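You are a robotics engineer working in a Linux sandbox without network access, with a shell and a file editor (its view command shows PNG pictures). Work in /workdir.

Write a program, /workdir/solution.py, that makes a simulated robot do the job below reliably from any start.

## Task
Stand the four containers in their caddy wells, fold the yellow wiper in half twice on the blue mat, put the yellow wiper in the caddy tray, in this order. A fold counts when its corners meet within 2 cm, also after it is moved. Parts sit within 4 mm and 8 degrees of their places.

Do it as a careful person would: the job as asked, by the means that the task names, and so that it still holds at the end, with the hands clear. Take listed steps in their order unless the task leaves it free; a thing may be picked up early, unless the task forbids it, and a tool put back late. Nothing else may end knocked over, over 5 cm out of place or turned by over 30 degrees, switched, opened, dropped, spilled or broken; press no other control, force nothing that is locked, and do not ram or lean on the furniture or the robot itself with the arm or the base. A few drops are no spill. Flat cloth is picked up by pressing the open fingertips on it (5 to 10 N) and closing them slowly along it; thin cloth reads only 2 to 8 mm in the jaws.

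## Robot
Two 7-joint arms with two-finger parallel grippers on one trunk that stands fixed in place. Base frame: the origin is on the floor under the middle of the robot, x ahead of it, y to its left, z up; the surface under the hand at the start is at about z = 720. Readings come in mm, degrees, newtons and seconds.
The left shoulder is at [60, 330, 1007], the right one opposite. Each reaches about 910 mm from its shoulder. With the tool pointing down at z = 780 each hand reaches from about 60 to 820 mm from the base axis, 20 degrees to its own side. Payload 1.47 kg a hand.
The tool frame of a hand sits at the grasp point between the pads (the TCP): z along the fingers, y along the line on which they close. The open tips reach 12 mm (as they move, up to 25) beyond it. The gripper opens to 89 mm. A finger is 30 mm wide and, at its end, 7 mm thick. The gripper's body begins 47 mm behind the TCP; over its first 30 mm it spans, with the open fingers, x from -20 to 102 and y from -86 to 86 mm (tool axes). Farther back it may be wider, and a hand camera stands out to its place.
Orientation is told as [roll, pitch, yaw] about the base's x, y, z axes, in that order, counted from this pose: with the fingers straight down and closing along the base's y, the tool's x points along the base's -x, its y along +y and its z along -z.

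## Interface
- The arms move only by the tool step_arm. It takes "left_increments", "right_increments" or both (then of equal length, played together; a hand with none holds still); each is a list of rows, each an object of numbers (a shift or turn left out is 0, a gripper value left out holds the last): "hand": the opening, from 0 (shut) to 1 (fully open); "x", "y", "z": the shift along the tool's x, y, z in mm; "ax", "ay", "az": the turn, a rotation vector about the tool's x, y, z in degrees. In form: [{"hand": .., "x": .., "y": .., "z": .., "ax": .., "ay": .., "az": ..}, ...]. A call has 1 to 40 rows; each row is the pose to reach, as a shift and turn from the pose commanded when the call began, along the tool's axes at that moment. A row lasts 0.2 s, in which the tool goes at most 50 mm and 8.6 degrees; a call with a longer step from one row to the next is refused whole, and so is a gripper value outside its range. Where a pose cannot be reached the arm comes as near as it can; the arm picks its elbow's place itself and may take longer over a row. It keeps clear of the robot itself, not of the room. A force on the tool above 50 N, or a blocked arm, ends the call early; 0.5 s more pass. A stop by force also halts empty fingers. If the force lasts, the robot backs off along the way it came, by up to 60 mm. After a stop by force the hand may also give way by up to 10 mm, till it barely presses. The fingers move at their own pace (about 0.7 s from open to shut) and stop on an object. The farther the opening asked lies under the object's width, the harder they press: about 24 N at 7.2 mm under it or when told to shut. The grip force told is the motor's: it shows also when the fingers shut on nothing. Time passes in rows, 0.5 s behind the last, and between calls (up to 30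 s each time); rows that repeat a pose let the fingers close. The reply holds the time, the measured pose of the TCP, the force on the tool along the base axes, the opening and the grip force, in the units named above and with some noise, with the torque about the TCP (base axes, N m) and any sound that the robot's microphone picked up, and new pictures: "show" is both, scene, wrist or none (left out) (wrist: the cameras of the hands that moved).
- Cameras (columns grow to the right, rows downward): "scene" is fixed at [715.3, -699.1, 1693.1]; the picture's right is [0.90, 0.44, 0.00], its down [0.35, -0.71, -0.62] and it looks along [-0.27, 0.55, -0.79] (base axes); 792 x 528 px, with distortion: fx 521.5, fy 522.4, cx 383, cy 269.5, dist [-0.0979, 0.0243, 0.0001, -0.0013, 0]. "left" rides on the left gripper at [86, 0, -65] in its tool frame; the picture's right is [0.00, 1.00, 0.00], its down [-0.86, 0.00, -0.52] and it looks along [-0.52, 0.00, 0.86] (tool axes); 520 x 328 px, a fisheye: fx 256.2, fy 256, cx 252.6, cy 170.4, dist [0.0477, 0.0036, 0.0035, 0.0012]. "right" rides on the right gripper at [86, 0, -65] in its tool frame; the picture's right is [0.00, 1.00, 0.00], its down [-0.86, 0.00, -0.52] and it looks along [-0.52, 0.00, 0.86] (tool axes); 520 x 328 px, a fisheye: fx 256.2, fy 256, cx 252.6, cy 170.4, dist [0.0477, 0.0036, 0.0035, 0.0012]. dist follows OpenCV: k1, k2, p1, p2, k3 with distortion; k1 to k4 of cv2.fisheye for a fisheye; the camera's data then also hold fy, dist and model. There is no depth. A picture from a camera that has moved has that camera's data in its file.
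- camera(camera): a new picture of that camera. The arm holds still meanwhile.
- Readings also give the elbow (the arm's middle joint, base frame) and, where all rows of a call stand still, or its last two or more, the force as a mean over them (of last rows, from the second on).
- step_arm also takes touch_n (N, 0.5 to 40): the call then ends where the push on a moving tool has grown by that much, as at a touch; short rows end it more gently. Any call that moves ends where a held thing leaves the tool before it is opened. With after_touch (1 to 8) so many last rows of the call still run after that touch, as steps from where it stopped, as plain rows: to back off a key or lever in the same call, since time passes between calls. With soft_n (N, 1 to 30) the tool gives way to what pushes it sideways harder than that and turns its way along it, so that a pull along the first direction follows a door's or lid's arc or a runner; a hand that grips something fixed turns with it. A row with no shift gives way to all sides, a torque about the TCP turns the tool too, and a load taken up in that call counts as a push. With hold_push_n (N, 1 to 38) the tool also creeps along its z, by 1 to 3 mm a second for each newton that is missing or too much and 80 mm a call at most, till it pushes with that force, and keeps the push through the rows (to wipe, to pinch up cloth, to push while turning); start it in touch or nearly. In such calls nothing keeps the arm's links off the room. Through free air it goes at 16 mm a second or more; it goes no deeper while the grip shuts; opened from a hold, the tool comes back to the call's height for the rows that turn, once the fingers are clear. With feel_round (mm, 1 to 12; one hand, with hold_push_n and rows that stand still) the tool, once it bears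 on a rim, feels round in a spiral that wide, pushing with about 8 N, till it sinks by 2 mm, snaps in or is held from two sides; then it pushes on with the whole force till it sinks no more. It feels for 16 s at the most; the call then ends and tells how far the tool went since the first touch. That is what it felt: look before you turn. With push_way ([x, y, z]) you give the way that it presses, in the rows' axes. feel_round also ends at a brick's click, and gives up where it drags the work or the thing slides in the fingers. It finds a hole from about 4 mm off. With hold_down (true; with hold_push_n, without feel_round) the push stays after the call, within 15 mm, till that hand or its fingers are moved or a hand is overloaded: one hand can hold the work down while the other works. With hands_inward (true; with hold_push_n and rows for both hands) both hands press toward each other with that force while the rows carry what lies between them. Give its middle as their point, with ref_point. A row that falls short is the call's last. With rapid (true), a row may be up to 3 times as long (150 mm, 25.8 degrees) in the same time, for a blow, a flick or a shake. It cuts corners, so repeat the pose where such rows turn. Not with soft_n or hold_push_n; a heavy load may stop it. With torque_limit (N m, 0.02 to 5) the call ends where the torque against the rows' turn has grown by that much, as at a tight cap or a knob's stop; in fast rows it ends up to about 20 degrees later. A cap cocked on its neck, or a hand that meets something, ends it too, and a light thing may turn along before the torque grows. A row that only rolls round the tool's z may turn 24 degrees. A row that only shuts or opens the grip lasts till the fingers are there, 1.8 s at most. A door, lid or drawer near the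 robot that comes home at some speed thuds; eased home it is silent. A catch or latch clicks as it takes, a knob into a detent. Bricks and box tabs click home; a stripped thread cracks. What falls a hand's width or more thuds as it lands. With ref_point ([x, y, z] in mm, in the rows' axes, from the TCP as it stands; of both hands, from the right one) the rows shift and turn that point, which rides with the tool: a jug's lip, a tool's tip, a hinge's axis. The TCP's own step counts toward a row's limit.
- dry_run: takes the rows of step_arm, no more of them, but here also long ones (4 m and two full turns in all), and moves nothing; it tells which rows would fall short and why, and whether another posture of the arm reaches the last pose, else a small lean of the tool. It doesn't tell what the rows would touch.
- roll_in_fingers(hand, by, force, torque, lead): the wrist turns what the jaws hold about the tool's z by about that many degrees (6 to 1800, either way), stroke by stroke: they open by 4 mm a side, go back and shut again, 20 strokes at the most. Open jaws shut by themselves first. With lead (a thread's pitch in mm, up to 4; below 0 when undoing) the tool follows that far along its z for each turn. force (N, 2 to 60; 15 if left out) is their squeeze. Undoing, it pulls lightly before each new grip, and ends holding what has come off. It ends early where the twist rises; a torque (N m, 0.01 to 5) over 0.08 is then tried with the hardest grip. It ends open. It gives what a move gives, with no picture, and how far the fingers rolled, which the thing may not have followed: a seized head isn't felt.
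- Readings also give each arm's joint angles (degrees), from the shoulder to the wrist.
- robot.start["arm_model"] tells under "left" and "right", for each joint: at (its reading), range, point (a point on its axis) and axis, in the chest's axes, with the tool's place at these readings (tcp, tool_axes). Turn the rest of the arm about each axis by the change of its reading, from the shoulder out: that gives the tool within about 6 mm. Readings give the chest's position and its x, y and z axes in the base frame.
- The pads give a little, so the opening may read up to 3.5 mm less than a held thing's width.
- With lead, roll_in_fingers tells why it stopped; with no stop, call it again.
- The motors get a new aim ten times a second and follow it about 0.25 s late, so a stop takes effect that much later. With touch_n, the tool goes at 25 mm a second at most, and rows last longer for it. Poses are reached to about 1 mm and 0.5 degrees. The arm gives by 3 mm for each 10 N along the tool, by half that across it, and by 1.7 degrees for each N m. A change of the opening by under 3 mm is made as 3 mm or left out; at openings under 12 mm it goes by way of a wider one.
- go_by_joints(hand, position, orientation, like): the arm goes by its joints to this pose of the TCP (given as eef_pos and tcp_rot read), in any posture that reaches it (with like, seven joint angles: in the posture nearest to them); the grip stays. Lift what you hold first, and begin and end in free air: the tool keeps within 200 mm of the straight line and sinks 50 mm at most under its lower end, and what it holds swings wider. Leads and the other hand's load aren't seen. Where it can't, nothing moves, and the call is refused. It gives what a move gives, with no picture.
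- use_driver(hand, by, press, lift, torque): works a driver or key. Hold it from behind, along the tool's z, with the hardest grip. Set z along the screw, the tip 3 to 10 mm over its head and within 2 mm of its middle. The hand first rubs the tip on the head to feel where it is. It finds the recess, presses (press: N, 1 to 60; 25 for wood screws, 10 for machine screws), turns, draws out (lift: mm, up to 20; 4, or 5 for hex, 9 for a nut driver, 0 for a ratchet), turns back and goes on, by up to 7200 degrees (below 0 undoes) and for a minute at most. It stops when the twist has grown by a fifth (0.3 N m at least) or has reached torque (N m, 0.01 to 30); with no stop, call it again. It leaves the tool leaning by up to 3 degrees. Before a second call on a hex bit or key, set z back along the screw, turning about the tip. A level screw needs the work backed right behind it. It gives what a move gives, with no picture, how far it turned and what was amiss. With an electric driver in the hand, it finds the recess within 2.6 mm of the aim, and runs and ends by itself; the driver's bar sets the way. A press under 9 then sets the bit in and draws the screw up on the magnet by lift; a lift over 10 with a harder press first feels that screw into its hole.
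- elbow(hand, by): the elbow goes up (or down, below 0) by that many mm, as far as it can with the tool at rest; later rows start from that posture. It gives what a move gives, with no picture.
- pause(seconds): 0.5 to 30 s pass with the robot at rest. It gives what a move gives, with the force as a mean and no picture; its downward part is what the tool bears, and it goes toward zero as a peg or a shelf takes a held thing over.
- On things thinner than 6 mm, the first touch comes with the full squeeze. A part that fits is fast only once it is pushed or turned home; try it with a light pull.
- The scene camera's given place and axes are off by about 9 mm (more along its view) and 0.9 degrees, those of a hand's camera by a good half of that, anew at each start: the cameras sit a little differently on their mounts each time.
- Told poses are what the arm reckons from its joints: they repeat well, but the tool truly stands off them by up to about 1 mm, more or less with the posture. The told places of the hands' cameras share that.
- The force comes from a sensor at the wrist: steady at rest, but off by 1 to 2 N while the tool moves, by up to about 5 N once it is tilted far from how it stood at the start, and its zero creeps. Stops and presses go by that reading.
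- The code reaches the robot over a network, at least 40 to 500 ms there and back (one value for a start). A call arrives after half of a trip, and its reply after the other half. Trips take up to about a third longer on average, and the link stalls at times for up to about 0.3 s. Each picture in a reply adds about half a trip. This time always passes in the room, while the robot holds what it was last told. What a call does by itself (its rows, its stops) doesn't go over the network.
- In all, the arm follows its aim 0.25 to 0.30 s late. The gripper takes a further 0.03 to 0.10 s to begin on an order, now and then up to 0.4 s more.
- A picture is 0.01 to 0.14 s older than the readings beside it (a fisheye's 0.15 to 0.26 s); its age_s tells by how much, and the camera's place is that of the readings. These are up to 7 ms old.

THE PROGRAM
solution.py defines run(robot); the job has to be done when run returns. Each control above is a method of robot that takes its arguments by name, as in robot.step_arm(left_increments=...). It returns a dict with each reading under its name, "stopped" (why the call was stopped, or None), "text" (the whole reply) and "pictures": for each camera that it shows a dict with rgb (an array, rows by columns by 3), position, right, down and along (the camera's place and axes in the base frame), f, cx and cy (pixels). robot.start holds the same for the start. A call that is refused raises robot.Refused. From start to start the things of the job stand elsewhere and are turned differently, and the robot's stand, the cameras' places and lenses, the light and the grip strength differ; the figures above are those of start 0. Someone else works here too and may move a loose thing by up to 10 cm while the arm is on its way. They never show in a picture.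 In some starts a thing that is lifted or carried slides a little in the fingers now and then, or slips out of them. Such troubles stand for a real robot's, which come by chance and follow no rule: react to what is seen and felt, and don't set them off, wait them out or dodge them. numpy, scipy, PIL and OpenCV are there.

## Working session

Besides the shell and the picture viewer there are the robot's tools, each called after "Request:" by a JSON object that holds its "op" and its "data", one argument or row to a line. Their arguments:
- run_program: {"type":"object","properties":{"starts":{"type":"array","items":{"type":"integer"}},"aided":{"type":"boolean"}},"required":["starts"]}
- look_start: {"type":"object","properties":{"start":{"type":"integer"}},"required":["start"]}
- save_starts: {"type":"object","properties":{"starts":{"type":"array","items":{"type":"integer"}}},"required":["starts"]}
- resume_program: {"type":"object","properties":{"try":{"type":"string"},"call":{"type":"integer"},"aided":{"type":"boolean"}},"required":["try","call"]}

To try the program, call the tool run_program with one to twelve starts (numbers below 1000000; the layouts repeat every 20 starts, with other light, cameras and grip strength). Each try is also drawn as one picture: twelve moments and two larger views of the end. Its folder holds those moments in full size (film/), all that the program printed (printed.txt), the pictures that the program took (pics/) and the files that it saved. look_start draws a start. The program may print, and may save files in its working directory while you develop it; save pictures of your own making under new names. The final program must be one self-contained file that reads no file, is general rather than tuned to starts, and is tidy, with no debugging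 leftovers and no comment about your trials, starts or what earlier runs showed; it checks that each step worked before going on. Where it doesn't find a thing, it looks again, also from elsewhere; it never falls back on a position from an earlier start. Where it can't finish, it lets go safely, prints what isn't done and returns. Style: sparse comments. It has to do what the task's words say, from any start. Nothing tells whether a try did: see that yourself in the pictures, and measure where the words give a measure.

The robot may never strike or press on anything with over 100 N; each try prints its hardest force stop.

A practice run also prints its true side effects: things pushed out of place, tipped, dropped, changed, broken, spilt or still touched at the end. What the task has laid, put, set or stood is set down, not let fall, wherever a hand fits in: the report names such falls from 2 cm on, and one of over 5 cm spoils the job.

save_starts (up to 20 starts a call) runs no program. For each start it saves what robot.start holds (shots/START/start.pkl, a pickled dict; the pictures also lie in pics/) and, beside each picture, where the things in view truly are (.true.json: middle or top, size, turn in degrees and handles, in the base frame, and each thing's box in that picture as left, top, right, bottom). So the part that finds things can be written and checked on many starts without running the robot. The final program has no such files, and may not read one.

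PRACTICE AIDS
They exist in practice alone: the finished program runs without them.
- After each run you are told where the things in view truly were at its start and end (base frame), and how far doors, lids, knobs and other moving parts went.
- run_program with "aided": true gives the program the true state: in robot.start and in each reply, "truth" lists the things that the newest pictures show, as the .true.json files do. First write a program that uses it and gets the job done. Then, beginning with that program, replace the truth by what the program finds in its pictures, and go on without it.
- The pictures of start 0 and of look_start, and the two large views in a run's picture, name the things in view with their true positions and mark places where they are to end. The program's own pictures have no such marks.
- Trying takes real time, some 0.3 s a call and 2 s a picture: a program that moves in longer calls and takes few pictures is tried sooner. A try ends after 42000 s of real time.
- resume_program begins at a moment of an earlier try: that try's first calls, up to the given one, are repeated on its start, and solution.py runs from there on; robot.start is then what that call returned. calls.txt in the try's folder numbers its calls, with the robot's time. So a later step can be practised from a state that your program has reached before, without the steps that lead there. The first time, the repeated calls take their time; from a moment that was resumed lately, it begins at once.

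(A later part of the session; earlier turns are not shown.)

```bash
cd /workdir; cat src/p2_vision.py
```

```text
# ---------------------------------------------------------------- seeing

MAT_COLOUR = np.array([85.0, 125.0, 170.0], np.float32)
UP = np.array([0.0, 0.0, 1.0])

# bands and lid: (height, radius, colour) on the side and on top; well: its place from the tray's middle.
Container = namedtuple("Container", "name radius height grasp bands lid well rim_radius")
VIAL = Container("lens fluid vial", 11.5, 88, 81, ((16, 11.5, "warm"), (42, 11.5, "white"), (79, 11, "orange")),
                 (88, 11, "orange"), (139.5, 20.0), 13.7)
SWABS = Container("swab canister", 16.5, 106, 86, ((25, 15.7, "white"), (48, 15.7, "white"), (98, 16.5, "green")),
                  (106, 16.3, "green"), (139.5, -95.8), 18.0)
DUSTER = Container("duster can", 20.5, 125, 92,
                   ((20, 20.5, "red"), (52, 20.5, "white"), (93, 20.5, "red"), (116, 17.5, "dark")),
                   (125, 17.5, "grey"), (139.5, -35.9), 22.9)
RINSE = Container("rinse bottle", 25.5, 140, 96, ((18, 25.5, "white"), (85, 25.5, "white"), (110, 12.6, "blue")),
                  (117, 12.6, "blue"), (139.5, 81.7), 28.1)
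CONTAINERS = (VIAL, SWABS, DUSTER, RINSE)
WELL_TOP, TRAY_TOP, CADDY_FLOOR = 754.0, 741.3, 724.0
TRAY_HALF = np.array([101.4, 115.7])


def plane_grid(centre, half, step):
    """Points of a top view whose rows run along x and whose columns run along y."""
    hx, hy = np.broadcast_to(half, 2)
    xs, ys = np.arange(-hx, hx + 1e-6, step), np.arange(-hy, hy + 1e-6, step)
    return np.stack(np.meshgrid(xs, ys, indexing="ij"), -1) + centre


def turned(points, angle):
    return np.asarray(points) @ np.array([heading(angle), heading(angle + 90)])


def peak_offsets(profiles, offsets):
    """Place and height of each profile's peak, between the samples."""
    best = np.clip(profiles.argmax(1), 1, len(offsets) - 2)
    a, b, c = (profiles[np.arange(len(best)), best + k] for k in (-1, 0, 1))
    shift = np.clip((a - c) / np.minimum(2 * (a - 2 * b + c), -1e-9), -1, 1)
    return offsets[best] + shift * (offsets[1] - offsets[0]), b


def blueness(view):
    r, b = view.rgb[..., 0], view.rgb[..., 2]
    return cv2.GaussianBlur((b - r) / (b + r + 20), (0, 0), 1.0)


def mat_colour(view):
    blue = blueness(view) > 0.17
    return np.median(view.rgb[blue], axis=0) if blue.sum() > 2000 else MAT_COLOUR


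def colour_maps(view):
    """Which pixels have which colour, judged against the mat's own."""
    gain = MAT_COLOUR / mat_colour(view)
    gain = gain.mean() * (gain / gain.mean()) ** 0.7
    hsv = cv2.cvtColor(cv2.GaussianBlur(view.rgb * gain / 255, (0, 0), 0.7).astype(np.float32), cv2.COLOR_RGB2HSV)
    hue, sat, value = wrap(hsv[..., 0] - 150) + 150, hsv[..., 1], hsv[..., 2]
    mat_hue = cv2.cvtColor((mat_colour(view) * gain / 255).astype(np.float32)[None, None], cv2.COLOR_RGB2HSV)[0, 0, 0]
    maps = {"red": (hue < 11) & (sat > 0.35),
            "orange": (hue > 9) & (hue < np.where(view.rgb[..., 0] > 250, 44, 37)) & (sat > 0.26) & (value > 0.25),
            "warm": (hue < 37) & (sat > 0.15) | (value < 0.25),
            "green": (hue > 95) & (hue < 175) & (sat > 0.27) & (value > 0.15),
            "blue": (hue < 255) & ((hue > 205) & (sat > 0.63) | (hue > mat_hue + 8) & (sat > 0.25)),
            "white": (sat < 0.33) & (value > 0.36),
            "grey": (sat < 0.3) & (value < 0.8),
            "dark": (sat < 0.45) & (value < 0.42),
            "yellow": (hue > 39) & (hue < 75) & (sat > 0.42) & (value > 0.15)}
    return {name: cv2.GaussianBlur(m.astype(np.float32), (0, 0), 1.0) for name, m in maps.items()}


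def mat_edge_pixels(view, middle, turn, search):
    """Pixels on the mat's near and far edge, each with the sign of its side."""
    colour = mat_colour(view)
    chroma = cv2.GaussianBlur((view.rgb[..., 2] - view.rgb[..., 0]) / (colour[2] - colour[0]), (0, 0), 0.8)
    offsets = np.arange(-search, search + 0.1, 0.5)
    pixels, sides = [np.zeros((0, 2))], [np.zeros(0)]
    for side in (-1, 1):
        out = side * heading(turn)
        line = [middle, 0] + out * MAT_DEPTH / 2 + np.arange(-800, 800, 8)[:, None] * heading(turn + 90)
        line = line[view.sees(lift(line, MAT_Z), 14) & (norm(line - view.origin[:2]) < 1.7 * (view.origin[2] - MAT_Z))]
        if not len(line):
            continue
        across = lift(line[:, None] + offsets[:, None] * out, MAT_Z)
        where, _ = peak_offsets(-ndimage.gaussian_filter1d(view.sample(chroma, across), 3, order=1), offsets)
        edge = line + where[:, None] * out
        inner, outer = (view.sample(chroma, lift(edge + d * out, MAT_Z)) for d in (-7, 7))
        good = (inner > 0.55) & (np.abs(outer) < 0.4 * inner) & (np.abs(where) < search - 1)
        pixels.append(view.project(lift(edge[good], MAT_Z)))
        sides.append(np.full(good.sum(), side))
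    return np.concatenate(pixels), np.concatenate(sides)


def find_mat(views):
    """The x of the mat's middle, roughly."""
    grid = plane_grid([550, 0], (450, 600), 3.0)
    steps = 0
    for view in views:
        blue = view.sample(np.where(blueness(view) > 0.15, 2, 1).astype(np.float32), lift(grid, MAT_Z))
        steps = steps + ((blue[4:] - blue[:-4]) * (blue[4:] * blue[:-4] > 0.9)).sum(1)
    span = int(round(MAT_DEPTH / 3))
    score = ndimage.gaussian_filter1d(steps[:-span] - steps[span:], 2)
    return grid[score.argmax() + 2, 0, 0] + MAT_DEPTH / 2


def caddy_rims(caddy):
    """Points on the rims of the wells and the tray, with their normals; caddy is the tray's x, y and turn."""
    ring, along = heading(np.arange(0, 360, 12)).T, np.linspace(-0.85, 0.85, 20)
    points = [lift(c.well + ring * c.rim_radius, WELL_TOP) for c in CONTAINERS]
    normals = [ring] * len(CONTAINERS)
    for out in heading(np.arange(0, 360, 90)).T:
        points.append(lift((out + along[:, None] * out[::-1]) * TRAY_HALF, TRAY_TOP))
        normals.append(np.tile(out, (len(along), 1)))
    points = np.concatenate(points)
    return lift(turned(points[:, :2], caddy[2]) + caddy[:2], points[:, 2]), turned(np.concatenate(normals), caddy[2])


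def rim_pixels(view, caddy, search):
    """Which of the rim points show as a bright line nearby, and at which pixels."""
    points, normals = caddy_rims(caddy)
    offsets = np.arange(-search - 3, search + 3.1, 0.25)
    across = points[:, None] + offsets[:, None] * lift(normals, 0)[:, None]
    profiles = view.sample(np.log(view.rgb[..., 0] + 5), across)
    ridge = -ndimage.gaussian_filter1d(profiles, 5, order=2)
    where, strength = peak_offsets(ridge[:, 10:-10], offsets[10:-10])
    found = points + where[:, None] * lift(normals, 0)
    good = ((strength > 0.001) & (np.abs(where) < search) & view.sees(points, 8)
            & (np.abs(view.sample(blueness(view), found)) < 0.16) & (profiles.min(1) > 3.3))
    return good, view.project(found)


def rim_errors(view, caddy, good, pixels):
    points, normals = caddy_rims(caddy)
    return ((view.on_plane(pixels, points[:, 2]) - points[:, :2]) * normals).sum(1)[good]


def fit_caddy(views, caddy, searches=(4, 2.5)):
    """The caddy's pose near a guess, and the share of its rims that lie where that pose has them."""
    for search in searches:
        seen = [(v, *rim_pixels(v, caddy, search)) for v in views]
        start = np.array(caddy, float)

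        def errors(p):
            return np.concatenate([(p - start) / 10] + [rim_errors(v, p, good, uv) for v, good, uv in seen])

        caddy = least_squares(errors, start, loss="soft_l1", f_scale=0.5).x
    return caddy, np.sum(np.abs(errors(caddy)[3:]) < 1.2) / len(views) / len(seen[0][1])


def find_caddy(view, centre, half):
    """Search for the pattern of the rims around a point; gives the best pose and its share of rims."""
    grid, size = plane_grid(centre, np.add(half, 190), 2.0), 95
    grey = np.log(view.rgb[..., 0] + 5)
    ridges = []
    for z in (WELL_TOP, TRAY_TOP):
        top = view.sample(grey, lift(grid, z))
        ridge = np.clip(top - cv2.medianBlur(top, 5), 0, 0.1)
        ridges.append(cv2.GaussianBlur(ridge * (view.sample(blueness(view), lift(grid, z)) < 0.16), (0, 0), 1.0))
    guesses = []
    for turn in np.arange(-30, 31, 2.5):
        points, _ = caddy_rims(np.array([0, 0, turn]))
        score = 0
        for ridge, z in zip(ridges, (WELL_TOP, TRAY_TOP)):
            pattern = np.zeros((2 * size + 1,) * 2, np.float32)
            cells = np.clip(np.round(points[points[:, 2] == z, :2] / 2).astype(int) + size, 0, 2 * size)
            pattern[cells[:, 0], cells[:, 1]] = 1
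            score = score + cv2.matchTemplate(ridge, pattern, cv2.TM_CCORR)
        i, j = np.unravel_index(score.argmax(), score.shape)
        guesses.append((score.max(), *grid[i + size, j + size], turn))
    return max((fit_caddy([view], np.array(g[1:])) for g in sorted(guesses)[-3:]), key=lambda fit: fit[1])


def calibrate(views, middle, caddy):
    """Fit both camera mounts so that the mat's edges and the caddy's rims agree in all views."""
    guess = np.r_[np.zeros(12), middle, 0.0, caddy]
    spread = np.tile([4.0, 4.0, 5.0, 0.5, 0.5, 0.5], 2)
    mount = {"left": slice(0, 6), "right": slice(6, 12)}
    for search, rim_search in ((22, 0), (9, 0), (5, 4), (5, 2.5)):
        edges = [(v, h, *mat_edge_pixels(v, guess[12], guess[13], search)) for h in HANDS for v in views[h]]
        if rim_search == 4:
            guess[14:] = find_caddy(views["right"][0], guess[14:16], 20)[0]
        rims = [(v, *rim_pixels(v, guess[14:], rim_search)) for v in views["right"] if rim_search]

        def errors(p):
            parts = [p[:12] / spread, (p[14:] - caddy) / 50]
            for view, hand, pixels, sides in edges:
                view.remount(p[mount[hand]])
                points = view.on_plane(pixels, MAT_Z)
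                weight = 250 / norm(lift(points, MAT_Z) - view.origin)
                parts.append(((points - [p[12], 0]) @ heading(p[13]) - sides * MAT_DEPTH / 2) * weight)
            return np.concatenate(parts + [rim_errors(v, p[14:], good, uv) for v, good, uv in rims])

        guess = least_squares(errors, guess, loss="soft_l1", f_scale=0.7).x
        left_over = errors(guess)[15:]
    if len(left_over) < 300 or np.median(np.abs(left_over)) > 1.0:
        raise Trouble("the mat's edges and the caddy's rims are not clear")
    return {h: guess[mount[h]] for h in HANDS}, guess[12], guess[14:]


def facing(view, feet, axis):
    """For containers on these feet: unit vectors across the axis, toward the camera and sideways, and the distance."""
    toward = view.origin - feet
    toward = toward - (toward @ axis)[:, None] * axis
    distance = np.maximum(norm(toward), 1e-3)
    toward = toward / distance[:, None]
    return toward[:, None], np.cross(axis, toward)[:, None], distance[:, None]


def colour_score(view, maps, container, feet, axis=UP):
    """How well the colours at each place are those of the container, from 0 to 1."""
    toward, sideways, distance = facing(view, feet, axis)
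    around = np.radians([-45.0, 0.0, 45.0])[:, None]
    total = weight = 0
    for height, radius, colour in container.bands:
        points = (feet[:, None] + (height + 5 * around) * axis
                  + radius * (np.cos(around) * toward + np.sin(around) * sideways))
        open_to_view = np.clip((distance[:, 0] - radius) / (0.25 * norm(view.origin - points[:, 1])), 0.05, 1)
        share = open_to_view * (1 if colour in ("white", "warm", "dark") else 2)
        total, weight = total + share * view.sample(maps[colour], points).mean(1), weight + share
    if axis[2] > 0.5:
        height, radius, colour = container.lid
        around = np.radians([0.0, 90.0, 180.0, 270.0])[:, None]
        points = feet[:, None] + height * axis + 0.7 * radius * (np.cos(around) * toward + np.sin(around) * sideways)
        share = 0.5 if colour == "grey" else 1.2
        total, weight = total + share * view.sample(maps[colour], points).mean(1), weight + share
    return total / weight


def outline_score(view, container, feet, axis=UP):
    """How sharply the picture changes across the outline that the container would have at each place."""
    toward, sideways, distance = facing(view, feet, axis)
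    gap = 1.2 * norm(view.origin - feet.mean(0) - 60 * axis) / view.picture["f"]
    points, steps = [], []
    radius = container.bands[0][1]
    cosine = np.clip(radius / distance, 0, 1)[..., None]
    for side, height in itertools.product((-1, 1), np.linspace(8, 0.62 * container.height, 12)):
        out = cosine * toward + side * np.sqrt(1 - cosine ** 2) * sideways
        points.append(feet[:, None] + height * axis + radius * out)
        steps.append(out * gap)
    around = np.radians(np.arange(0, 360, 15))[:, None]
    out = np.cos(around) * toward + np.sin(around) * sideways
    points.append(feet[:, None] + container.lid[0] * axis + container.lid[1] * out)
    steps.append(out * gap)
    points, steps = np.concatenate(points, 1), np.concatenate(steps, 1)
    image = cv2.GaussianBlur(np.log(view.rgb + 15), (0, 0), 0.8)
    change = norm(view.sample(image, points + steps) - view.sample(image, points - steps))
    return np.sqrt(change * view.sees(points, 4)).mean(1)


def best_point(grid, score):
    i, j = np.unravel_index(score.argmax(), score.shape)
    return np.array([peak_offsets(score[None, :, j], grid[:, j, 0])[0][0],
                     peak_offsets(score[None, i, :], grid[i, :, 1])[0][0]])


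def find_upright(views, container, centre, half, z=MAT_Z):
    """Where the container stands, and how well its colours fit in the best view."""
    maps = [colour_maps(v) for v in views]
    grid = plane_grid(centre, half, 4.0)
    feet = lift(grid, z).reshape(-1, 3)
    score = sum(colour_score(v, m, container, feet) ** 3 for v, m in zip(views, maps))
    spot = best_point(grid, ndimage.gaussian_filter(score.reshape(grid.shape[:2]), 0.8))
    for half, step in ((8, 1.0), (1.5, 0.5)):
        grid = plane_grid(spot, half, step)
        feet = lift(grid, z).reshape(-1, 3)
        fits = [colour_score(v, m, container, feet) for v, m in zip(views, maps)]
        score = sum(outline_score(v, container, feet) * (fit.max() > 0.5) + 0.15 * fit for v, fit in zip(views, fits))
        spot = best_point(grid, score.reshape(grid.shape[:2]))
    return spot, max(colour_score(v, m, container, lift([spot], z))[0] for v, m in zip(views, maps))


def find_lying(views, container, centre, half, z=MAT_Z):
    """The middle and heading (foot to top) of a container that lies on its side, and how well its colours fit."""
    maps = [colour_maps(v) for v in views]

    def search(grid, angles, outline):
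        best = (-1.0,)
        for angle in angles:
            axis = lift(heading(angle), 0)
            feet = lift(grid, z + container.radius).reshape(-1, 3) - axis * container.height / 2
            fits = [colour_score(v, m, container, feet, axis) for v, m in zip(views, maps)]
            score = sum(fit ** 3 + (2 * outline_score(v, container, feet, axis) if outline else 0)
                        for v, fit in zip(views, fits))
            k = score.argmax()
            best = max(best, (score[k], *grid.reshape(-1, 2)[k], angle, max(fit[k] for fit in fits)))
        return np.array(best[1:3]), best[3], best[4]

    middle, angle, _ = search(plane_grid(centre, half, 8.0), np.arange(0, 360, 12), False)
    middle, angle, _ = search(plane_grid(middle, 12, 2.0), angle + np.arange(-15, 16, 3), True)
    return search(plane_grid(middle, 3, 1.0), angle + np.arange(-2, 2.1), True)


# ---------------------------------------------------------------- seeing the wiper

CLOTH = 296.0
Corner = namedtuple("Corner", "tip legs quality")


class Outline:
    """The wiper's outline on the mat, as points 1 mm apart that run counterclockwise."""

    def __init__(self, view, centre, near_edge, z=MAT_Z + 2):
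        grid = plane_grid(centre, (260, 420), 1.0)
        points = lift(grid, z)
        r, g, b = cv2.split(view.sample(view.rgb, points))
        warm = np.minimum(r, g)
        mask = ((warm - b) / (warm + b + 20) > 0.2) & (g > 0.68 * r) & (grid[..., 0] > near_edge - 25)
        mask = cv2.morphologyEx(mask.astype(np.uint8), cv2.MORPH_OPEN, np.ones((3, 3), np.uint8))
        contours = cv2.findContours(mask, cv2.RETR_EXTERNAL, cv2.CHAIN_APPROX_NONE)[0]
        contour = max(contours, key=cv2.contourArea, default=None)
        if contour is None or cv2.contourArea(contour) < 5000:
            raise Trouble("the wiper is not in view")
        self.origin, self.area = grid[0, 0], cv2.contourArea(contour)
        self.shade = cv2.GaussianBlur(np.log(warm + 10), (0, 0), 1.5)
        self.mask = cv2.drawContours(np.zeros_like(mask), [contour], 0, 1, -1)
        self.middle, self.depth = grid[self.mask > 0].mean(0), ndimage.distance_transform_edt(self.mask)
        line = ndimage.gaussian_filter1d(contour[:, 0, ::-1].astype(float), 1.5, axis=0, mode="wrap") + self.origin
        if cv2.contourArea(line.astype(np.float32), True) < 0:
            line = line[::-1]
        length = np.r_[0, np.cumsum(norm(np.diff(line, axis=0)))]
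        self.points = np.stack([np.interp(np.arange(length[-1]), length, c) for c in line.T], -1)
        self.whole = view.sees(lift(self.points, z), 3).all()

    def at(self, image, points):
        return ndimage.map_coordinates(image, np.moveaxis(points - self.origin, -1, 0), order=1)

    def corners(self):
        """Tips of the outline, rated by how much they look like a bare corner of the cloth."""
        points, count = self.points, len(self.points)
        ahead, behind = np.roll(points, -22, 0) - points, np.roll(points, 22, 0) - points
        opening = (bearing(behind.T) - bearing(ahead.T)) % 360
        found = []
        for i in np.flatnonzero((opening == ndimage.minimum_filter1d(opening, 31, mode="wrap")) & (opening < 135)):
            legs, anchors, bent = [], [], 0
            for way in (1, -1):
                leg = points[(i + way * np.arange(6, 36)) % count]
                _, spread, axes = np.linalg.svd(leg - leg.mean(0), full_matrices=False)
                legs.append(axes[0] * np.sign(axes[0] @ (leg[-1] - leg[0])))
                anchors.append(leg.mean(0))
                bent = max(bent, spread[1] / np.sqrt(len(leg)))
            legs = np.array(legs)
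            angle = (bearing(legs[1]) - bearing(legs[0])) % 360
            if not 25 < angle < 150:
                continue
            tip = anchors[0] + legs[0] * np.linalg.solve((legs * [[1], [-1]]).T, anchors[1] - anchors[0])[0]
            blunt = norm(tip - points[i])
            patch = self.at(self.shade, tip + plane_grid([22, 22], 16, 2.0) @ legs)
            flaws = np.array([(angle - 90) / 22, bent / 1.2, max(blunt - 2.5, 0) / 4, patch.std() / 0.12])
            found.append(Corner(tip if blunt < 8 else points[i], legs, 1 / (1 + flaws @ flaws)))
        return sorted(found, key=lambda corner: -corner.quality)

    def box(self):
        """The middle and turn (within 45 degrees) of the rectangle that the outline's straight parts lie on."""
        points = self.points
        normals = bearing((np.roll(points, -8, 0) - np.roll(points, 8, 0)).T) - 90
        turn = np.degrees(np.angle(np.exp(4j * np.radians(normals)).sum())) / 4
        for width in (6.0, 3.0, 2.0):
            weights = np.exp(-(wrap(normals - turn, 90) / width) ** 2) + 1e-9
            turn += np.average(wrap(normals - turn, 90), weights=weights)
        local = turned(points - self.middle, -turn)
        middle = self.middle + turned((np.percentile(local, 8, 0) + np.percentile(local, 92, 0)) / 2, turn)
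        return middle, turn

    def extent(self, start, direction, offsets):
        """How far the wiper reaches in a direction, along lines at these offsets to its left."""
        steps = np.arange(0, 330, 0.5)
        lines = start + np.asarray(offsets)[:, None, None] * heading(direction + 90) + steps[:, None] * heading(direction)
        inside = self.at(self.mask.astype(np.float32), lines) > 0.5
        return np.where(inside.any(1), steps[-1] - steps[inside[:, ::-1].argmax(1)], 0)
```

```bash
cd /workdir; cat src/p3_bench.py
```

```text
# ---------------------------------------------------------------- the bench

TRAVEL_Z = 900.0
CONTAINER_TRIES = 9


def hand_boxes(opening, load=None):
    """The hand and its load as boxes in the tool frame (lower and upper corners, y mirrored)."""
    gap = opening / 2
    boxes = [[(-15, gap, -12), (15, gap + 12, 25)], [(-17, gap, -47), (17, gap + 34, -12)],
             [(-20, 0, -150), (20, 86, -47)], [(20, 0, -110), (102, 35, -47)], [(-55, 0, -260), (50, 50, -58)]]
    if load:
        boxes.append([(-0.85 * load.radius, 0, -20), (0.85 * load.radius, load.radius, load.grasp)])
    return np.array(boxes, float)


def container_points(container, foot, axis=UP):
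    """Points all over a container."""
    side = unit(np.cross(axis, [0.0, 1.0, 0.0] if axis[2] > 0.5 else UP))
    ring = heading(np.arange(0, 360, 36)).T @ np.array([side, np.cross(axis, side)])
    body = 90 if container is RINSE else container.height
    rings = [(h, container.radius) for h in np.linspace(10, body, 5)] + [(container.height, 2.0), container.lid[:2]]
    return np.concatenate([foot + h * axis + r * ring for h, r in rings])


class Bench:
    """What is known of the work place, and the looks that tell it."""

    def __init__(self, robot):
        self.robot = robot
        self.arms = Arms(robot)
        self.mounts = {h: np.zeros(6) for h in HANDS}
        self.middle = None
        self.caddy = None
        self.standing = {}
        self.lying = {}
        self.seated = set()
        self.heap = np.zeros((0, 2))

    def look(self, hand):
        reply = self.robot.camera(camera=hand)
        keep(hand, reply, self.mounts[hand])  #D
        return View(reply["pictures"][hand], self.mounts[hand])

    def look_from(self, poses):
        self.arms.rise(poses, TRAVEL_Z)
        self.arms.move(poses, rest=2, opening=JAW_SPAN, speed=240)
        return {hand: self.look(hand) for hand in poses}

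    def well(self, container):
        return self.caddy[:2] + turned(container.well, self.caddy[2])

    def survey(self, shift):
        """Calibrate the hand cameras and find the mat, the caddy and the things on the mat."""
        self.arms.park(HANDS)
        middle = 470 + shift
        for _ in range(2):
            over = middle
            first = self.look_from({h: view_pose([over + 50, 320 * SIDE[h]], 380, 180) for h in HANDS})
            middle = find_mat(first.values())
            if abs(middle - over) < 55:
                break
        caddy, share = find_caddy(first["right"], [middle - 40, -320], (120, 220))
        if share < 0.4:
            raise Trouble("the caddy was not found")
        views = {h: [first[h]] for h in HANDS}
        for yaw in (90, 270):
            side = heading(yaw)
            seen = self.look_from({"left": view_pose([middle - 20, 300] - 40 * side, 340, yaw),
                                   "right": view_pose(caddy[:2] + [70, 0] - 25 * side, 260, yaw, 15)})
            for hand in HANDS:
                views[hand].append(seen[hand])
        self.mounts, self.middle, self.caddy = calibrate(views, middle, caddy)
        note("survey", self.mounts, self.middle, self.caddy)  #D
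        self.note_containers(views["left"] + views["right"][:1], CONTAINERS, [self.middle, 250], (215, 450))
        self.note_heap([views["left"][0], views["right"][0]])

    def note_containers(self, views, containers, centre, half, least=0.6):
        found = []
        for container in containers:
            spot, fit = find_upright(views, container, centre, half)
            note("  see", container.name, spot, round(fit, 2), off(container, spot))  #D
            if fit > least:
                self.standing[container] = spot
                self.lying.pop(container, None)
                found.append(container)
        return found

    def note_lying(self, view, container, centre, half, least=0.75):
        middle, angle, fit = find_lying([view], container, centre, half)
        note("  lying?", container.name, middle, angle, round(fit, 2), off(container, middle))  #D
        if fit > least:
            self.lying[container] = middle, angle
        return fit > least

    def note_heap(self, views):
        grid = plane_grid([self.middle, 0], (230, 450), 12.0)
        covered = sum(v.sample(colour_maps(v)["yellow"], lift(grid, MAT_Z + 15)) for v in views) > 0.6
        self.heap = grid[ndimage.binary_opening(covered, np.ones((2, 2)))]

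    def obstacles(self, but=None):
        """Points on everything that stands on the mat."""
        found = [lift(self.heap, MAT_Z + 53), caddy_rims(self.caddy)[0]]
        found += [container_points(c, lift(spot, MAT_Z)) for c, spot in self.standing.items() if c is not but]
        found += [container_points(c, lift(self.well(c), CADDY_FLOOR)) for c in self.seated if c is not but]
        for container, (middle, angle) in self.lying.items():
            if container is not but:
                foot = lift(middle - heading(angle) * container.height / 2, self.ground(middle) + container.radius)
                found.append(container_points(container, foot, lift(heading(angle), 0)))
        return np.concatenate(found)

    def in_tray(self, spot, margin=0.0):
        return np.all(np.abs(turned(spot - self.caddy[:2], -self.caddy[2])) < TRAY_HALF - margin, -1)

    def ground(self, spot):
        return CADDY_FLOOR if self.in_tray(spot) else MAT_Z

    def clearance(self, poses, opening, obstacles, load=None):
        """The gap that the hand keeps at each pose; a gap along the tool counts threefold."""
        poses = np.array(poses, float)
        axes = Rotation.from_euler("xyz", poses[:, :2:-1], degrees=True).as_matrix() * [-1, 1, -1]
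        near = obstacles[norm(obstacles[:, None, :2] - poses[::4, :2]).min(1) < 260]
        local = (near - poses[:, None, :3]) @ axes
        local[..., 1] = np.abs(local[..., 1])
        least = np.full(len(poses), 100.0)
        for low, high in hand_boxes(opening, load):
            least = np.minimum(least, norm((local - np.clip(local, low, high)) * [1, 1, 3]).min(1, initial=100))
            corners = np.array(list(itertools.product((low[0], high[0]), (-high[1], high[1]), (low[2], high[2]))))
            corners = corners @ axes.transpose(0, 2, 1) + poses[:, None, :3]
            least = np.minimum(least, (self.far_limit(corners[..., 2]) - corners[..., 0]).min(1))
        return least

    def far_limit(self, z):
        """What stands behind the mat leans away from it."""
        return self.middle + MAT_DEPTH / 2 + 8 + 0.33 * (z - MAT_Z)

    def on_mat(self, spot, margin):
        return np.abs(spot[..., 0] - self.middle) < MAT_DEPTH / 2 - margin


class Containers:
    """Stands the containers in their wells; what only the left hand reaches is first set down for the right."""

    def __init__(self, bench):
        self.bench, self.arms = bench, bench.arms
        self.gripped = None
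        self.tries = dict.fromkeys(CONTAINERS, 0)
        self.lost = {c for c in CONTAINERS if c not in bench.standing}

    @staticmethod
    def opening(container):
        return min(2 * container.radius + 24, JAW_SPAN)

    def best_grasp(self, hand, container, spot, prefer):
        """The pose and clearance of the best grasp at a spot, or None where the hand does not reach."""
        poses = [Pose(*spot, MAT_Z + container.grasp, yaw) for yaw in np.arange(0, 360, 10.0)]
        poses = [p for p in poses if reachable(hand, p, turn=140) and reachable(hand, p._replace(z=TRAVEL_Z))]
        if not poses:
            return None
        gaps = self.bench.clearance(poses, self.opening(container), self.bench.obstacles(container))
        best = np.argmax(np.minimum(gaps, 22) - 0.02 * np.abs(wrap(np.array([p.yaw for p in poses]) - prefer)))
        return poses[best], gaps[best]

    def choose_hand(self, container):
        """The right hand where it has a good grasp, else the hand with the better one."""
        spot = self.bench.standing[container]
        grasps = {h: self.best_grasp(h, container, spot, 270 if h == "right" else 180) for h in HANDS}
        options = [(min(g[1], 10) + (h == "right"), h) for h, g in grasps.items() if g]
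        return max(options, default=(-100, "left"))

    def view_of(self, spot, yaw):
        """A view from beside a spot, by a hand that gets there."""
        options = [(h, view_pose(spot - 80 * heading(a), 330, a)) for a in (yaw, 180, 240, 120) for h in HANDS]
        hand, pose = max(options, key=lambda o: min(reach_margin(*o), 30, 150 - abs(wrist_turn(*o))) + 5 * (o[1].yaw == yaw)
                         + SIDE[o[0]] * spot[1] / 1000)
        self.arms.park([h for h in HANDS if h != hand])
        return self.bench.look_from({hand: within_reach(hand, pose)})[hand]

    def search(self, container):
        """Look for a container from more and more places, and from nearer by at whatever resembles it."""
        bench = self.bench
        last = bench.standing.pop(container, bench.lying.pop(container, [(0, 300)])[0])
        places = itertools.product(sorted((300, 60, -300, 500, -150), key=lambda y: abs(y - last[1])), (180, 250, 110))
        for y, yaw in sorted(places, key=lambda place: (place[1] // 70 + 1 + self.tries[container] // 2) % 3):
            centre = np.array([bench.middle - 40, y])
            view = self.view_of(centre, yaw)
            if self.is_seated(view, container):
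                bench.seated.add(container)
                return
            spot, fit = max(find_upright([view], container, [bench.middle + 30, y], (250, 400)),
                            find_lying([view], container, [bench.middle + 30, y], (240, 330))[::2], key=lambda f: f[1])
            if fit > 0.5:
                view = self.view_of(spot, 235 if yaw == 180 else 180)
                upright = find_upright([view], container, spot, 110)[1]
                if (bench.note_lying(view, container, spot, 110, max(0.75, upright + 0.1))
                        or bench.note_containers([view], [container], spot, 110)):
                    return
        raise Trouble(f"the {container.name} was not found")

    def is_seated(self, view, container):
        well = self.bench.well(container)
        spot, fit = find_upright([view], container._replace(bands=container.bands[1:]), well, 12, CADDY_FLOOR)
        note("  seated?", container.name, spot - well, round(fit, 2))  #D
        return fit > 0.6 and norm(spot - well) < 9

    def aim(self, hand, container):
        """Bring the open hand over the container, looking again on the way; gives the grasp."""
        bench, arms = self.bench, self.arms
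        arms.park([h for h in HANDS if h != hand])
        arms.rise([hand], TRAVEL_Z)
        for _ in range(4):
            known = bench.standing[container]
            prefer = (270 if hand == "right" else 180) + (0, -60, 40, -110)[self.tries[container] % 4]
            plan = self.best_grasp(hand, container, known, prefer)
            if not plan:
                break
            grasp = plan[0]
            arms.rise([hand], TRAVEL_Z)
            arms.go({hand: grasp._replace(z=TRAVEL_Z)}, opening=JAW_SPAN, rest=2, speed=240)
            view = bench.look(hand)
            for other, spot in list(bench.standing.items()):
                if other is not container and norm(spot - known) < 220:
                    bench.note_containers([view], [other], spot, 110, least=0.85)
            spot, fit = find_upright([view], container, known, 120)
            note("  over", container.name, spot, round(fit, 2), off(container, spot))  #D
            if fit < (0.35 if norm(spot - known) < 8 else 0.6):
                break
            bench.standing[container] = spot
            if norm(spot - known) > 12:
                continue
            grasp = grasp._replace(x=spot[0], y=spot[1])
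            gap = bench.clearance([grasp], self.opening(container), bench.obstacles(container))[0]
            if gap < min(4, plan[1] - 3):
                continue
            arms.go({hand: grasp._replace(z=MAT_Z + container.height + 30)}, opening=self.opening(container), rest=2)
            near = bench.look(hand)
            spot, fit = find_upright([near], container, grasp[:2], 16)
            note("  near", container.name, spot, round(fit, 2), off(container, spot), "yaw", grasp.yaw, "gap", gap)  #D
            if norm(spot - grasp[:2]) < (8 if fit > 0.6 else 4) and fit > 0.35:
                bench.standing[container] = spot
                return grasp._replace(x=spot[0], y=spot[1])
        raise Trouble(f"the {container.name} is not where it was seen")

    def holds(self, hand, container):
        return abs(self.arms.width(hand) - 2 * container.radius + 2) < 4.5

    def bands(self, hand, container):
        """The colours down the near side of the held container, 1 mm apart."""
        position, axes = self.arms.frame(hand)
        ring = container.radius * heading(np.arange(-30, 31, 10)).T
        depths = np.arange(container.height) + container.grasp - container.height
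        view = self.bench.look(hand)
        return np.log(view.sample(view.rgb, position + np.array([lift(ring, d) for d in depths]) @ axes.T).mean(1) + 15)

    def sag(self, hand, container):
        """How far the container has slid down in the fingers since they took it."""
        now, count = self.bands(hand, container), container.height - 50
        changes = [now[shift:shift + count] - self.gripped[:count] for shift in range(46)]
        sag = np.argmin([np.abs(change - change.mean(0)).mean() for change in changes])
        note("  sag", sag)  #D
        return sag

    def pick(self, hand, container):
        grasp = self.aim(hand, container)
        self.arms.go({hand: grasp._replace(z=self.arms.pose(hand).z)})
        if self.arms.move({hand: grasp}, speed=25, touch_n=5):
            raise Trouble(f"the hand met something over the {container.name}")
        self.arms.grip([hand], 2 * container.radius - 9)
        note("  grip", hand, self.arms.width(hand), self.arms.read(hand, "gripper_force"), self.arms.read(hand, "force"))  #D
        if not self.holds(hand, container):
            raise Trouble(f"the {container.name} is not in the fingers")
        self.gripped = self.bands(hand, container)

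    def route(self, hand, container, goal, heights):
        """The lowest and shortest clear way to a pose over the goal, as poses to pass."""
        start, obstacles = self.arms.pose(hand), self.bench.obstacles(container)
        yaws = np.array([start.yaw, azimuth(hand, goal) + 180 + wrist_turn(hand, goal)])
        ends = np.array([start[:2], goal[:2]])
        vias = plane_grid([self.bench.middle, ends[:, 1].mean()], (180, 300), 30.0).reshape(-1, 2)
        vias = np.vstack([ends.mean(0), vias[np.argsort(norm(vias - ends[0]) + norm(vias - ends[1]))[:120]]])
        share = np.linspace(0, 1, 16)[:, None]
        for foot in heights:
            z = foot + container.grasp
            tight = self.bench.clearance([Pose(*p, z, yaw) for p, yaw in zip(ends, yaws)], 2 * container.radius,
                                         obstacles, container).min()
            for via, turn in itertools.product(vias, (0.5, 1, 0)):
                corners = np.array([Pose(*ends[0], z, yaws[0]), Pose(*via, z, yaws[0] + turn * (yaws[1] - yaws[0])),
                                    Pose(*ends[1], z, yaws[1])])
                poses = np.vstack([a + (b - a) * share for a, b in zip(corners, corners[1:])])
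                if (reachable(hand, Pose(*corners[1])) and self.bench.clearance(
                        poses, 2 * container.radius, obstacles, container).min() > np.clip(tight - 2, 3, 14)):
                    return [Pose(*c) for c in corners]
        raise Trouble(f"there is no clear way for the {container.name}")

    def carry(self, hand, container, goal, heights):
        way = self.route(hand, container, goal, heights)
        note("  route", np.round(way).tolist())  #D
        for pose, speed in zip(way, (80, 160, 160)):
            self.arms.go({hand: pose}, speed=speed)
            self.bench.standing[container] = np.array(pose[:2])
            if not self.holds(hand, container) or pose is way[0] and self.sag(hand, container) > 12:
                raise Trouble(f"the {container.name} slipped")

    def free_spot(self, hand, container):
        """A clear place on the mat, near the hand, where the right hand can take the container."""
        bench, here = self.bench, np.array(self.arms.pose(hand)[:2])
        obstacles = bench.obstacles(container)
        spots = plane_grid([bench.middle, 0], (165, 330), 15.0).reshape(-1, 2)
        room = norm(spots[:, None] - obstacles[:, :2]).min(1) - container.radius
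        room[bench.in_tray(spots)] = 0
        cost = norm(spots - here) + 0.5 * spots[:, 1] + 8 * np.maximum(70 - room, 0)
        for k in np.argsort(cost):
            taken = self.best_grasp("right", container, spots[k], 270) if room[k] > 20 else None
            if taken and taken[1] > 15 and reach_margin("right", taken[0]._replace(z=TRAVEL_Z)) > 30:
                put = self.best_grasp(hand, container, spots[k], self.arms.pose(hand).yaw)
                if put and put[1] > 15:
                    return put[0]
        raise Trouble("there is no free place on the mat")

    def let_go(self, hand, container):
        self.arms.grip([hand], self.opening(container) - 8)
        self.arms.rise([hand], TRAVEL_Z, speed=150)

    def set_down(self, hand, container):
        goal = self.free_spot(hand, container)
        self.carry(hand, container, goal, MAT_Z + np.array([18, 62, 160]))
        if self.arms.pose(hand).z > goal.z + 50:
            self.arms.move({hand: goal._replace(z=goal.z + 45)}, speed=100)
        touched = self.arms.feel_down(hand, goal.z - 8, 3)
        note("  set", touched, self.arms.pose(hand).z - goal.z, self.arms.read(hand, "force"))  #D
        self.let_go(hand, container)

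    def seat_pose(self, container):
        bench = self.bench
        poses = [Pose(*bench.well(container), CADDY_FLOOR + container.grasp, bench.caddy[2] + yaw) for yaw in (270, 90)]
        gaps = bench.clearance(poses, self.opening(container) - 8, bench.obstacles(container))
        return poses[int(gaps[0] < min(gaps[1], 8))]

    def check_caddy(self, view):
        caddy, share = fit_caddy([view], self.bench.caddy)
        note("  caddy", caddy - self.bench.caddy, share)  #D
        if share < 0.25:
            caddy, share = find_caddy(view, self.bench.caddy[:2], 110)
        moved = share >= 0.3 and norm(caddy[:2] - self.bench.caddy[:2]) + 2.5 * abs(caddy[2] - self.bench.caddy[2]) > 2
        if moved:
            self.bench.caddy = caddy
        return moved

    def insert(self, container):
        """Lower the held container into its well; tells whether it went down to the floor."""
        arms = self.arms
        for _ in range(3):
            seat = self.seat_pose(container)
            self.carry("right", container, seat, WELL_TOP + np.array([28, 130]))
            arms.go({"right": seat._replace(z=seat.z + 55)}, speed=100, rest=2)
            if not self.check_caddy(self.bench.look("right")):
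                break
        arms.feel_down("right", seat.z + 36, 3, 25)
        arms.move({"right": seat._replace(z=arms.pose("right").z)})
        touched = arms.move({"right": seat._replace(z=seat.z - 5)}, speed=14, touch_n=4)
        note("  down", bool(touched), np.array(arms.pose("right")) - seat, arms.read("right", "force"))  #D
        for radius in (4, 8, None):
            if not self.holds("right", container):
                raise Trouble(f"the {container.name} slipped")
            short = arms.pose("right").z - seat.z
            if short < 14 or short - self.sag("right", container) < 14:
                return True
            if radius:
                arms.send({"right": [{"z": 0.0}] * 2}, hold_push_n=8, feel_round=radius)
                note("  feel", np.array(arms.pose("right")) - seat, arms.state["text"][-300:])  #D
        return False

    def raising(self, container, middle, angle):
        """Poses that take a lying container with a slanted hand, turn it upright and set it down."""
        ground = self.bench.ground(middle)
        length = min(0.57 * container.height, 62) + 31 - container.radius
        take = Pose(*(middle + heading(angle) * (length - container.height / 2)), ground + 31, angle, 45)
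        high = take._replace(z=ground + length + 30)
        return [take, high, high._replace(pitch=0), high._replace(pitch=-45), take._replace(z=ground + length, pitch=-45)]

    def can_raise(self, hand, container, middle, angle):
        bench, poses = self.bench, self.raising(container, middle, angle)
        return (not bench.in_tray(middle, -60) and bench.on_mat(np.array(poses[0][:2]), 45)
                and all(reachable(hand, p, 30, 125) for p in poses + [poses[0]._replace(z=TRAVEL_Z)])
                and bench.clearance(poses, JAW_SPAN, bench.obstacles(container)).min() > 15)

    def look_at_lying(self, container):
        """The hand that reaches the lying container, and its grasp from above after a look from there."""
        bench = self.bench
        for _ in range(3):
            middle, angle = bench.lying[container]
            options = [(h, Pose(*middle, bench.ground(middle) + 28, angle + turn)) for h in HANDS for turn in (0, 180)]
            options = [o for o in options if reachable(*o) and reachable(o[0], o[1]._replace(z=TRAVEL_Z))]
            if not options:
                break
            gaps = bench.clearance([p for _, p in options], self.opening(container), bench.obstacles(container))
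            hand, grasp = options[np.argmax(np.minimum(gaps, 15) + 0.02 * np.array([reach_margin(*o) for o in options]))]
            self.arms.park([h for h in HANDS if h != hand])
            view = bench.look_from({hand: grasp._replace(z=TRAVEL_Z)})[hand]
            if not bench.note_lying(view, container, middle, 120):
                break
            seen, heads = bench.lying[container]
            if norm(seen - middle) < 15 and abs(wrap(heads - angle)) < 15:
                return hand, Pose(*seen, grasp.z, grasp.yaw + wrap(heads - angle))
        raise Trouble(f"the {container.name} cannot be taken where it lies")

    def take_lying(self, hand, container, grasp):
        self.arms.go({hand: grasp._replace(z=TRAVEL_Z)}, opening=self.opening(container))
        self.arms.go({hand: grasp._replace(z=grasp.z + 70)}, speed=120)
        self.arms.feel_down(hand, grasp.z, 5, 25)
        self.arms.grip([hand], 2 * container.radius - 9)
        if not self.holds(hand, container):
            raise Trouble(f"the {container.name} is not in the fingers")

    def lay_for_raising(self, hand, container, grasp):
        """Move a lying container to where a slanted hand has room for it."""
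        bench = self.bench
        middle, angle = bench.lying[container]
        spots = plane_grid([bench.middle, 0], (150, 510), 30.0).reshape(-1, 2)
        spots = spots[norm(spots[:, None] - bench.obstacles(container)[:, :2]).min(1) > 95]
        for spot, heads in itertools.product(spots[np.argsort(norm(spots - middle))], (90, 270, 135, 225, 180)):
            goal = Pose(*spot, MAT_Z + 28, grasp.yaw + heads - angle)
            if reachable(hand, goal._replace(z=TRAVEL_Z), 25) and self.can_raise(hand, container, spot, heads):
                break
        else:
            raise Trouble(f"there is no room to stand the {container.name} up")
        self.take_lying(hand, container, grasp)
        for pose in (self.arms.pose(hand)._replace(z=TRAVEL_Z), goal._replace(z=TRAVEL_Z), goal._replace(z=goal.z + 25)):
            self.arms.go({hand: pose}, speed=130)
        self.arms.feel_down(hand, goal.z - 3, 3)
        self.let_go(hand, container)
        bench.lying[container] = spot, heads

    def stand_up(self, container):
        bench, arms = self.bench, self.arms
        for _ in range(3):
            hand, grasp = self.look_at_lying(container)
            hands = [h for h in (hand, *HANDS) if self.can_raise(h, container, *bench.lying[container])]
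            if hands:
                break
            self.lay_for_raising(hand, container, grasp)
        else:
            raise Trouble(f"the {container.name} cannot be stood up")
        hand = hands[0]
        take, *turn, put = self.raising(container, *bench.lying[container])
        arms.park([h for h in HANDS if h != hand])
        self.take_lying(hand, container, take)
        for pose in turn:
            arms.go({hand: pose}, speed=80)
        arms.feel_down(hand, put.z - 10, 3)
        arms.grip([hand], self.opening(container))
        arms.move({hand: Pose(*(put[:2] - 60 * heading(put.yaw)), put.z + 60, *put[3:])}, speed=80)
        arms.park([hand])
        del bench.lying[container]
        bench.standing[container] = put[:2] + (31 - container.radius) * heading(put.yaw)

    def stand(self, container):
        bench = self.bench
        if self.choose_hand(container)[1] == "left":
            self.pick("left", container)
            self.set_down("left", container)
        self.pick("right", container)
        if not self.insert(container):
            self.set_down("right", container)
            raise Trouble(f"the {container.name} did not go into its well")
        self.let_go("right", container)
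        bench.standing.pop(container)
        bench.seated.add(container)

    def confirm(self):
        """Look at the wells, from a second side too where a container does not show."""
        bench = self.bench
        doubtful = set(bench.seated)
        for spot, yaw in (((0, 10), 270), ((20, -40), 90), ((190, 0), 180)):
            if doubtful:
                pose = view_pose(bench.caddy[:2] + turned(spot, bench.caddy[2]), 370, yaw, 15)
                view = bench.look_from({"right": pose})["right"]
                self.check_caddy(view)
                doubtful = {c for c in doubtful if not self.is_seated(view, c)}
        bench.seated -= doubtful

    def empty_hands(self):
        """Set down what a hand still holds, where it is, and come clear."""
        arms = self.arms
        for hand in HANDS:
            if arms.width(hand) > 15 and arms.read(hand, "gripper_force") > 5:
                arms.feel_down(hand, MAT_Z + 28, 3, 25)
            arms.grip([hand], min(arms.width(hand) + 18, JAW_SPAN))
        arms.rise(HANDS, TRAVEL_Z, speed=100)

    def run(self):
        bench, tries = self.bench, self.tries
        while True:
            left = [c for c in CONTAINERS if c not in bench.seated and tries[c] < CONTAINER_TRIES]
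            if not left:
                self.confirm()
                self.lost = {c for c in CONTAINERS if c not in bench.seated and tries[c] < CONTAINER_TRIES}
                if not self.lost:
                    return
                continue
            container = left[0]
            try:
                for container in left:
                    if container in self.lost:
                        self.search(container)
                        self.lost.remove(container)
                    if container in bench.lying:
                        self.stand_up(container)
                left = [c for c in left if c in bench.standing]
                if left:
                    container = max(left, key=lambda c: min(self.choose_hand(c)[0], 6) - tries[c] // 3)
                    note("STAND", container.name, self.arms.state["t"])  #D
                    self.stand(container)
                    tries[container] += 1
            except Trouble as trouble:
                note("TROUBLE", str(trouble)[:90], np.array(self.arms.pose("left")), np.array(self.arms.pose("right")), self.arms.state["t"])  #D
                tries[container] += 1
                self.lost.add(container)
                self.empty_hands()
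```

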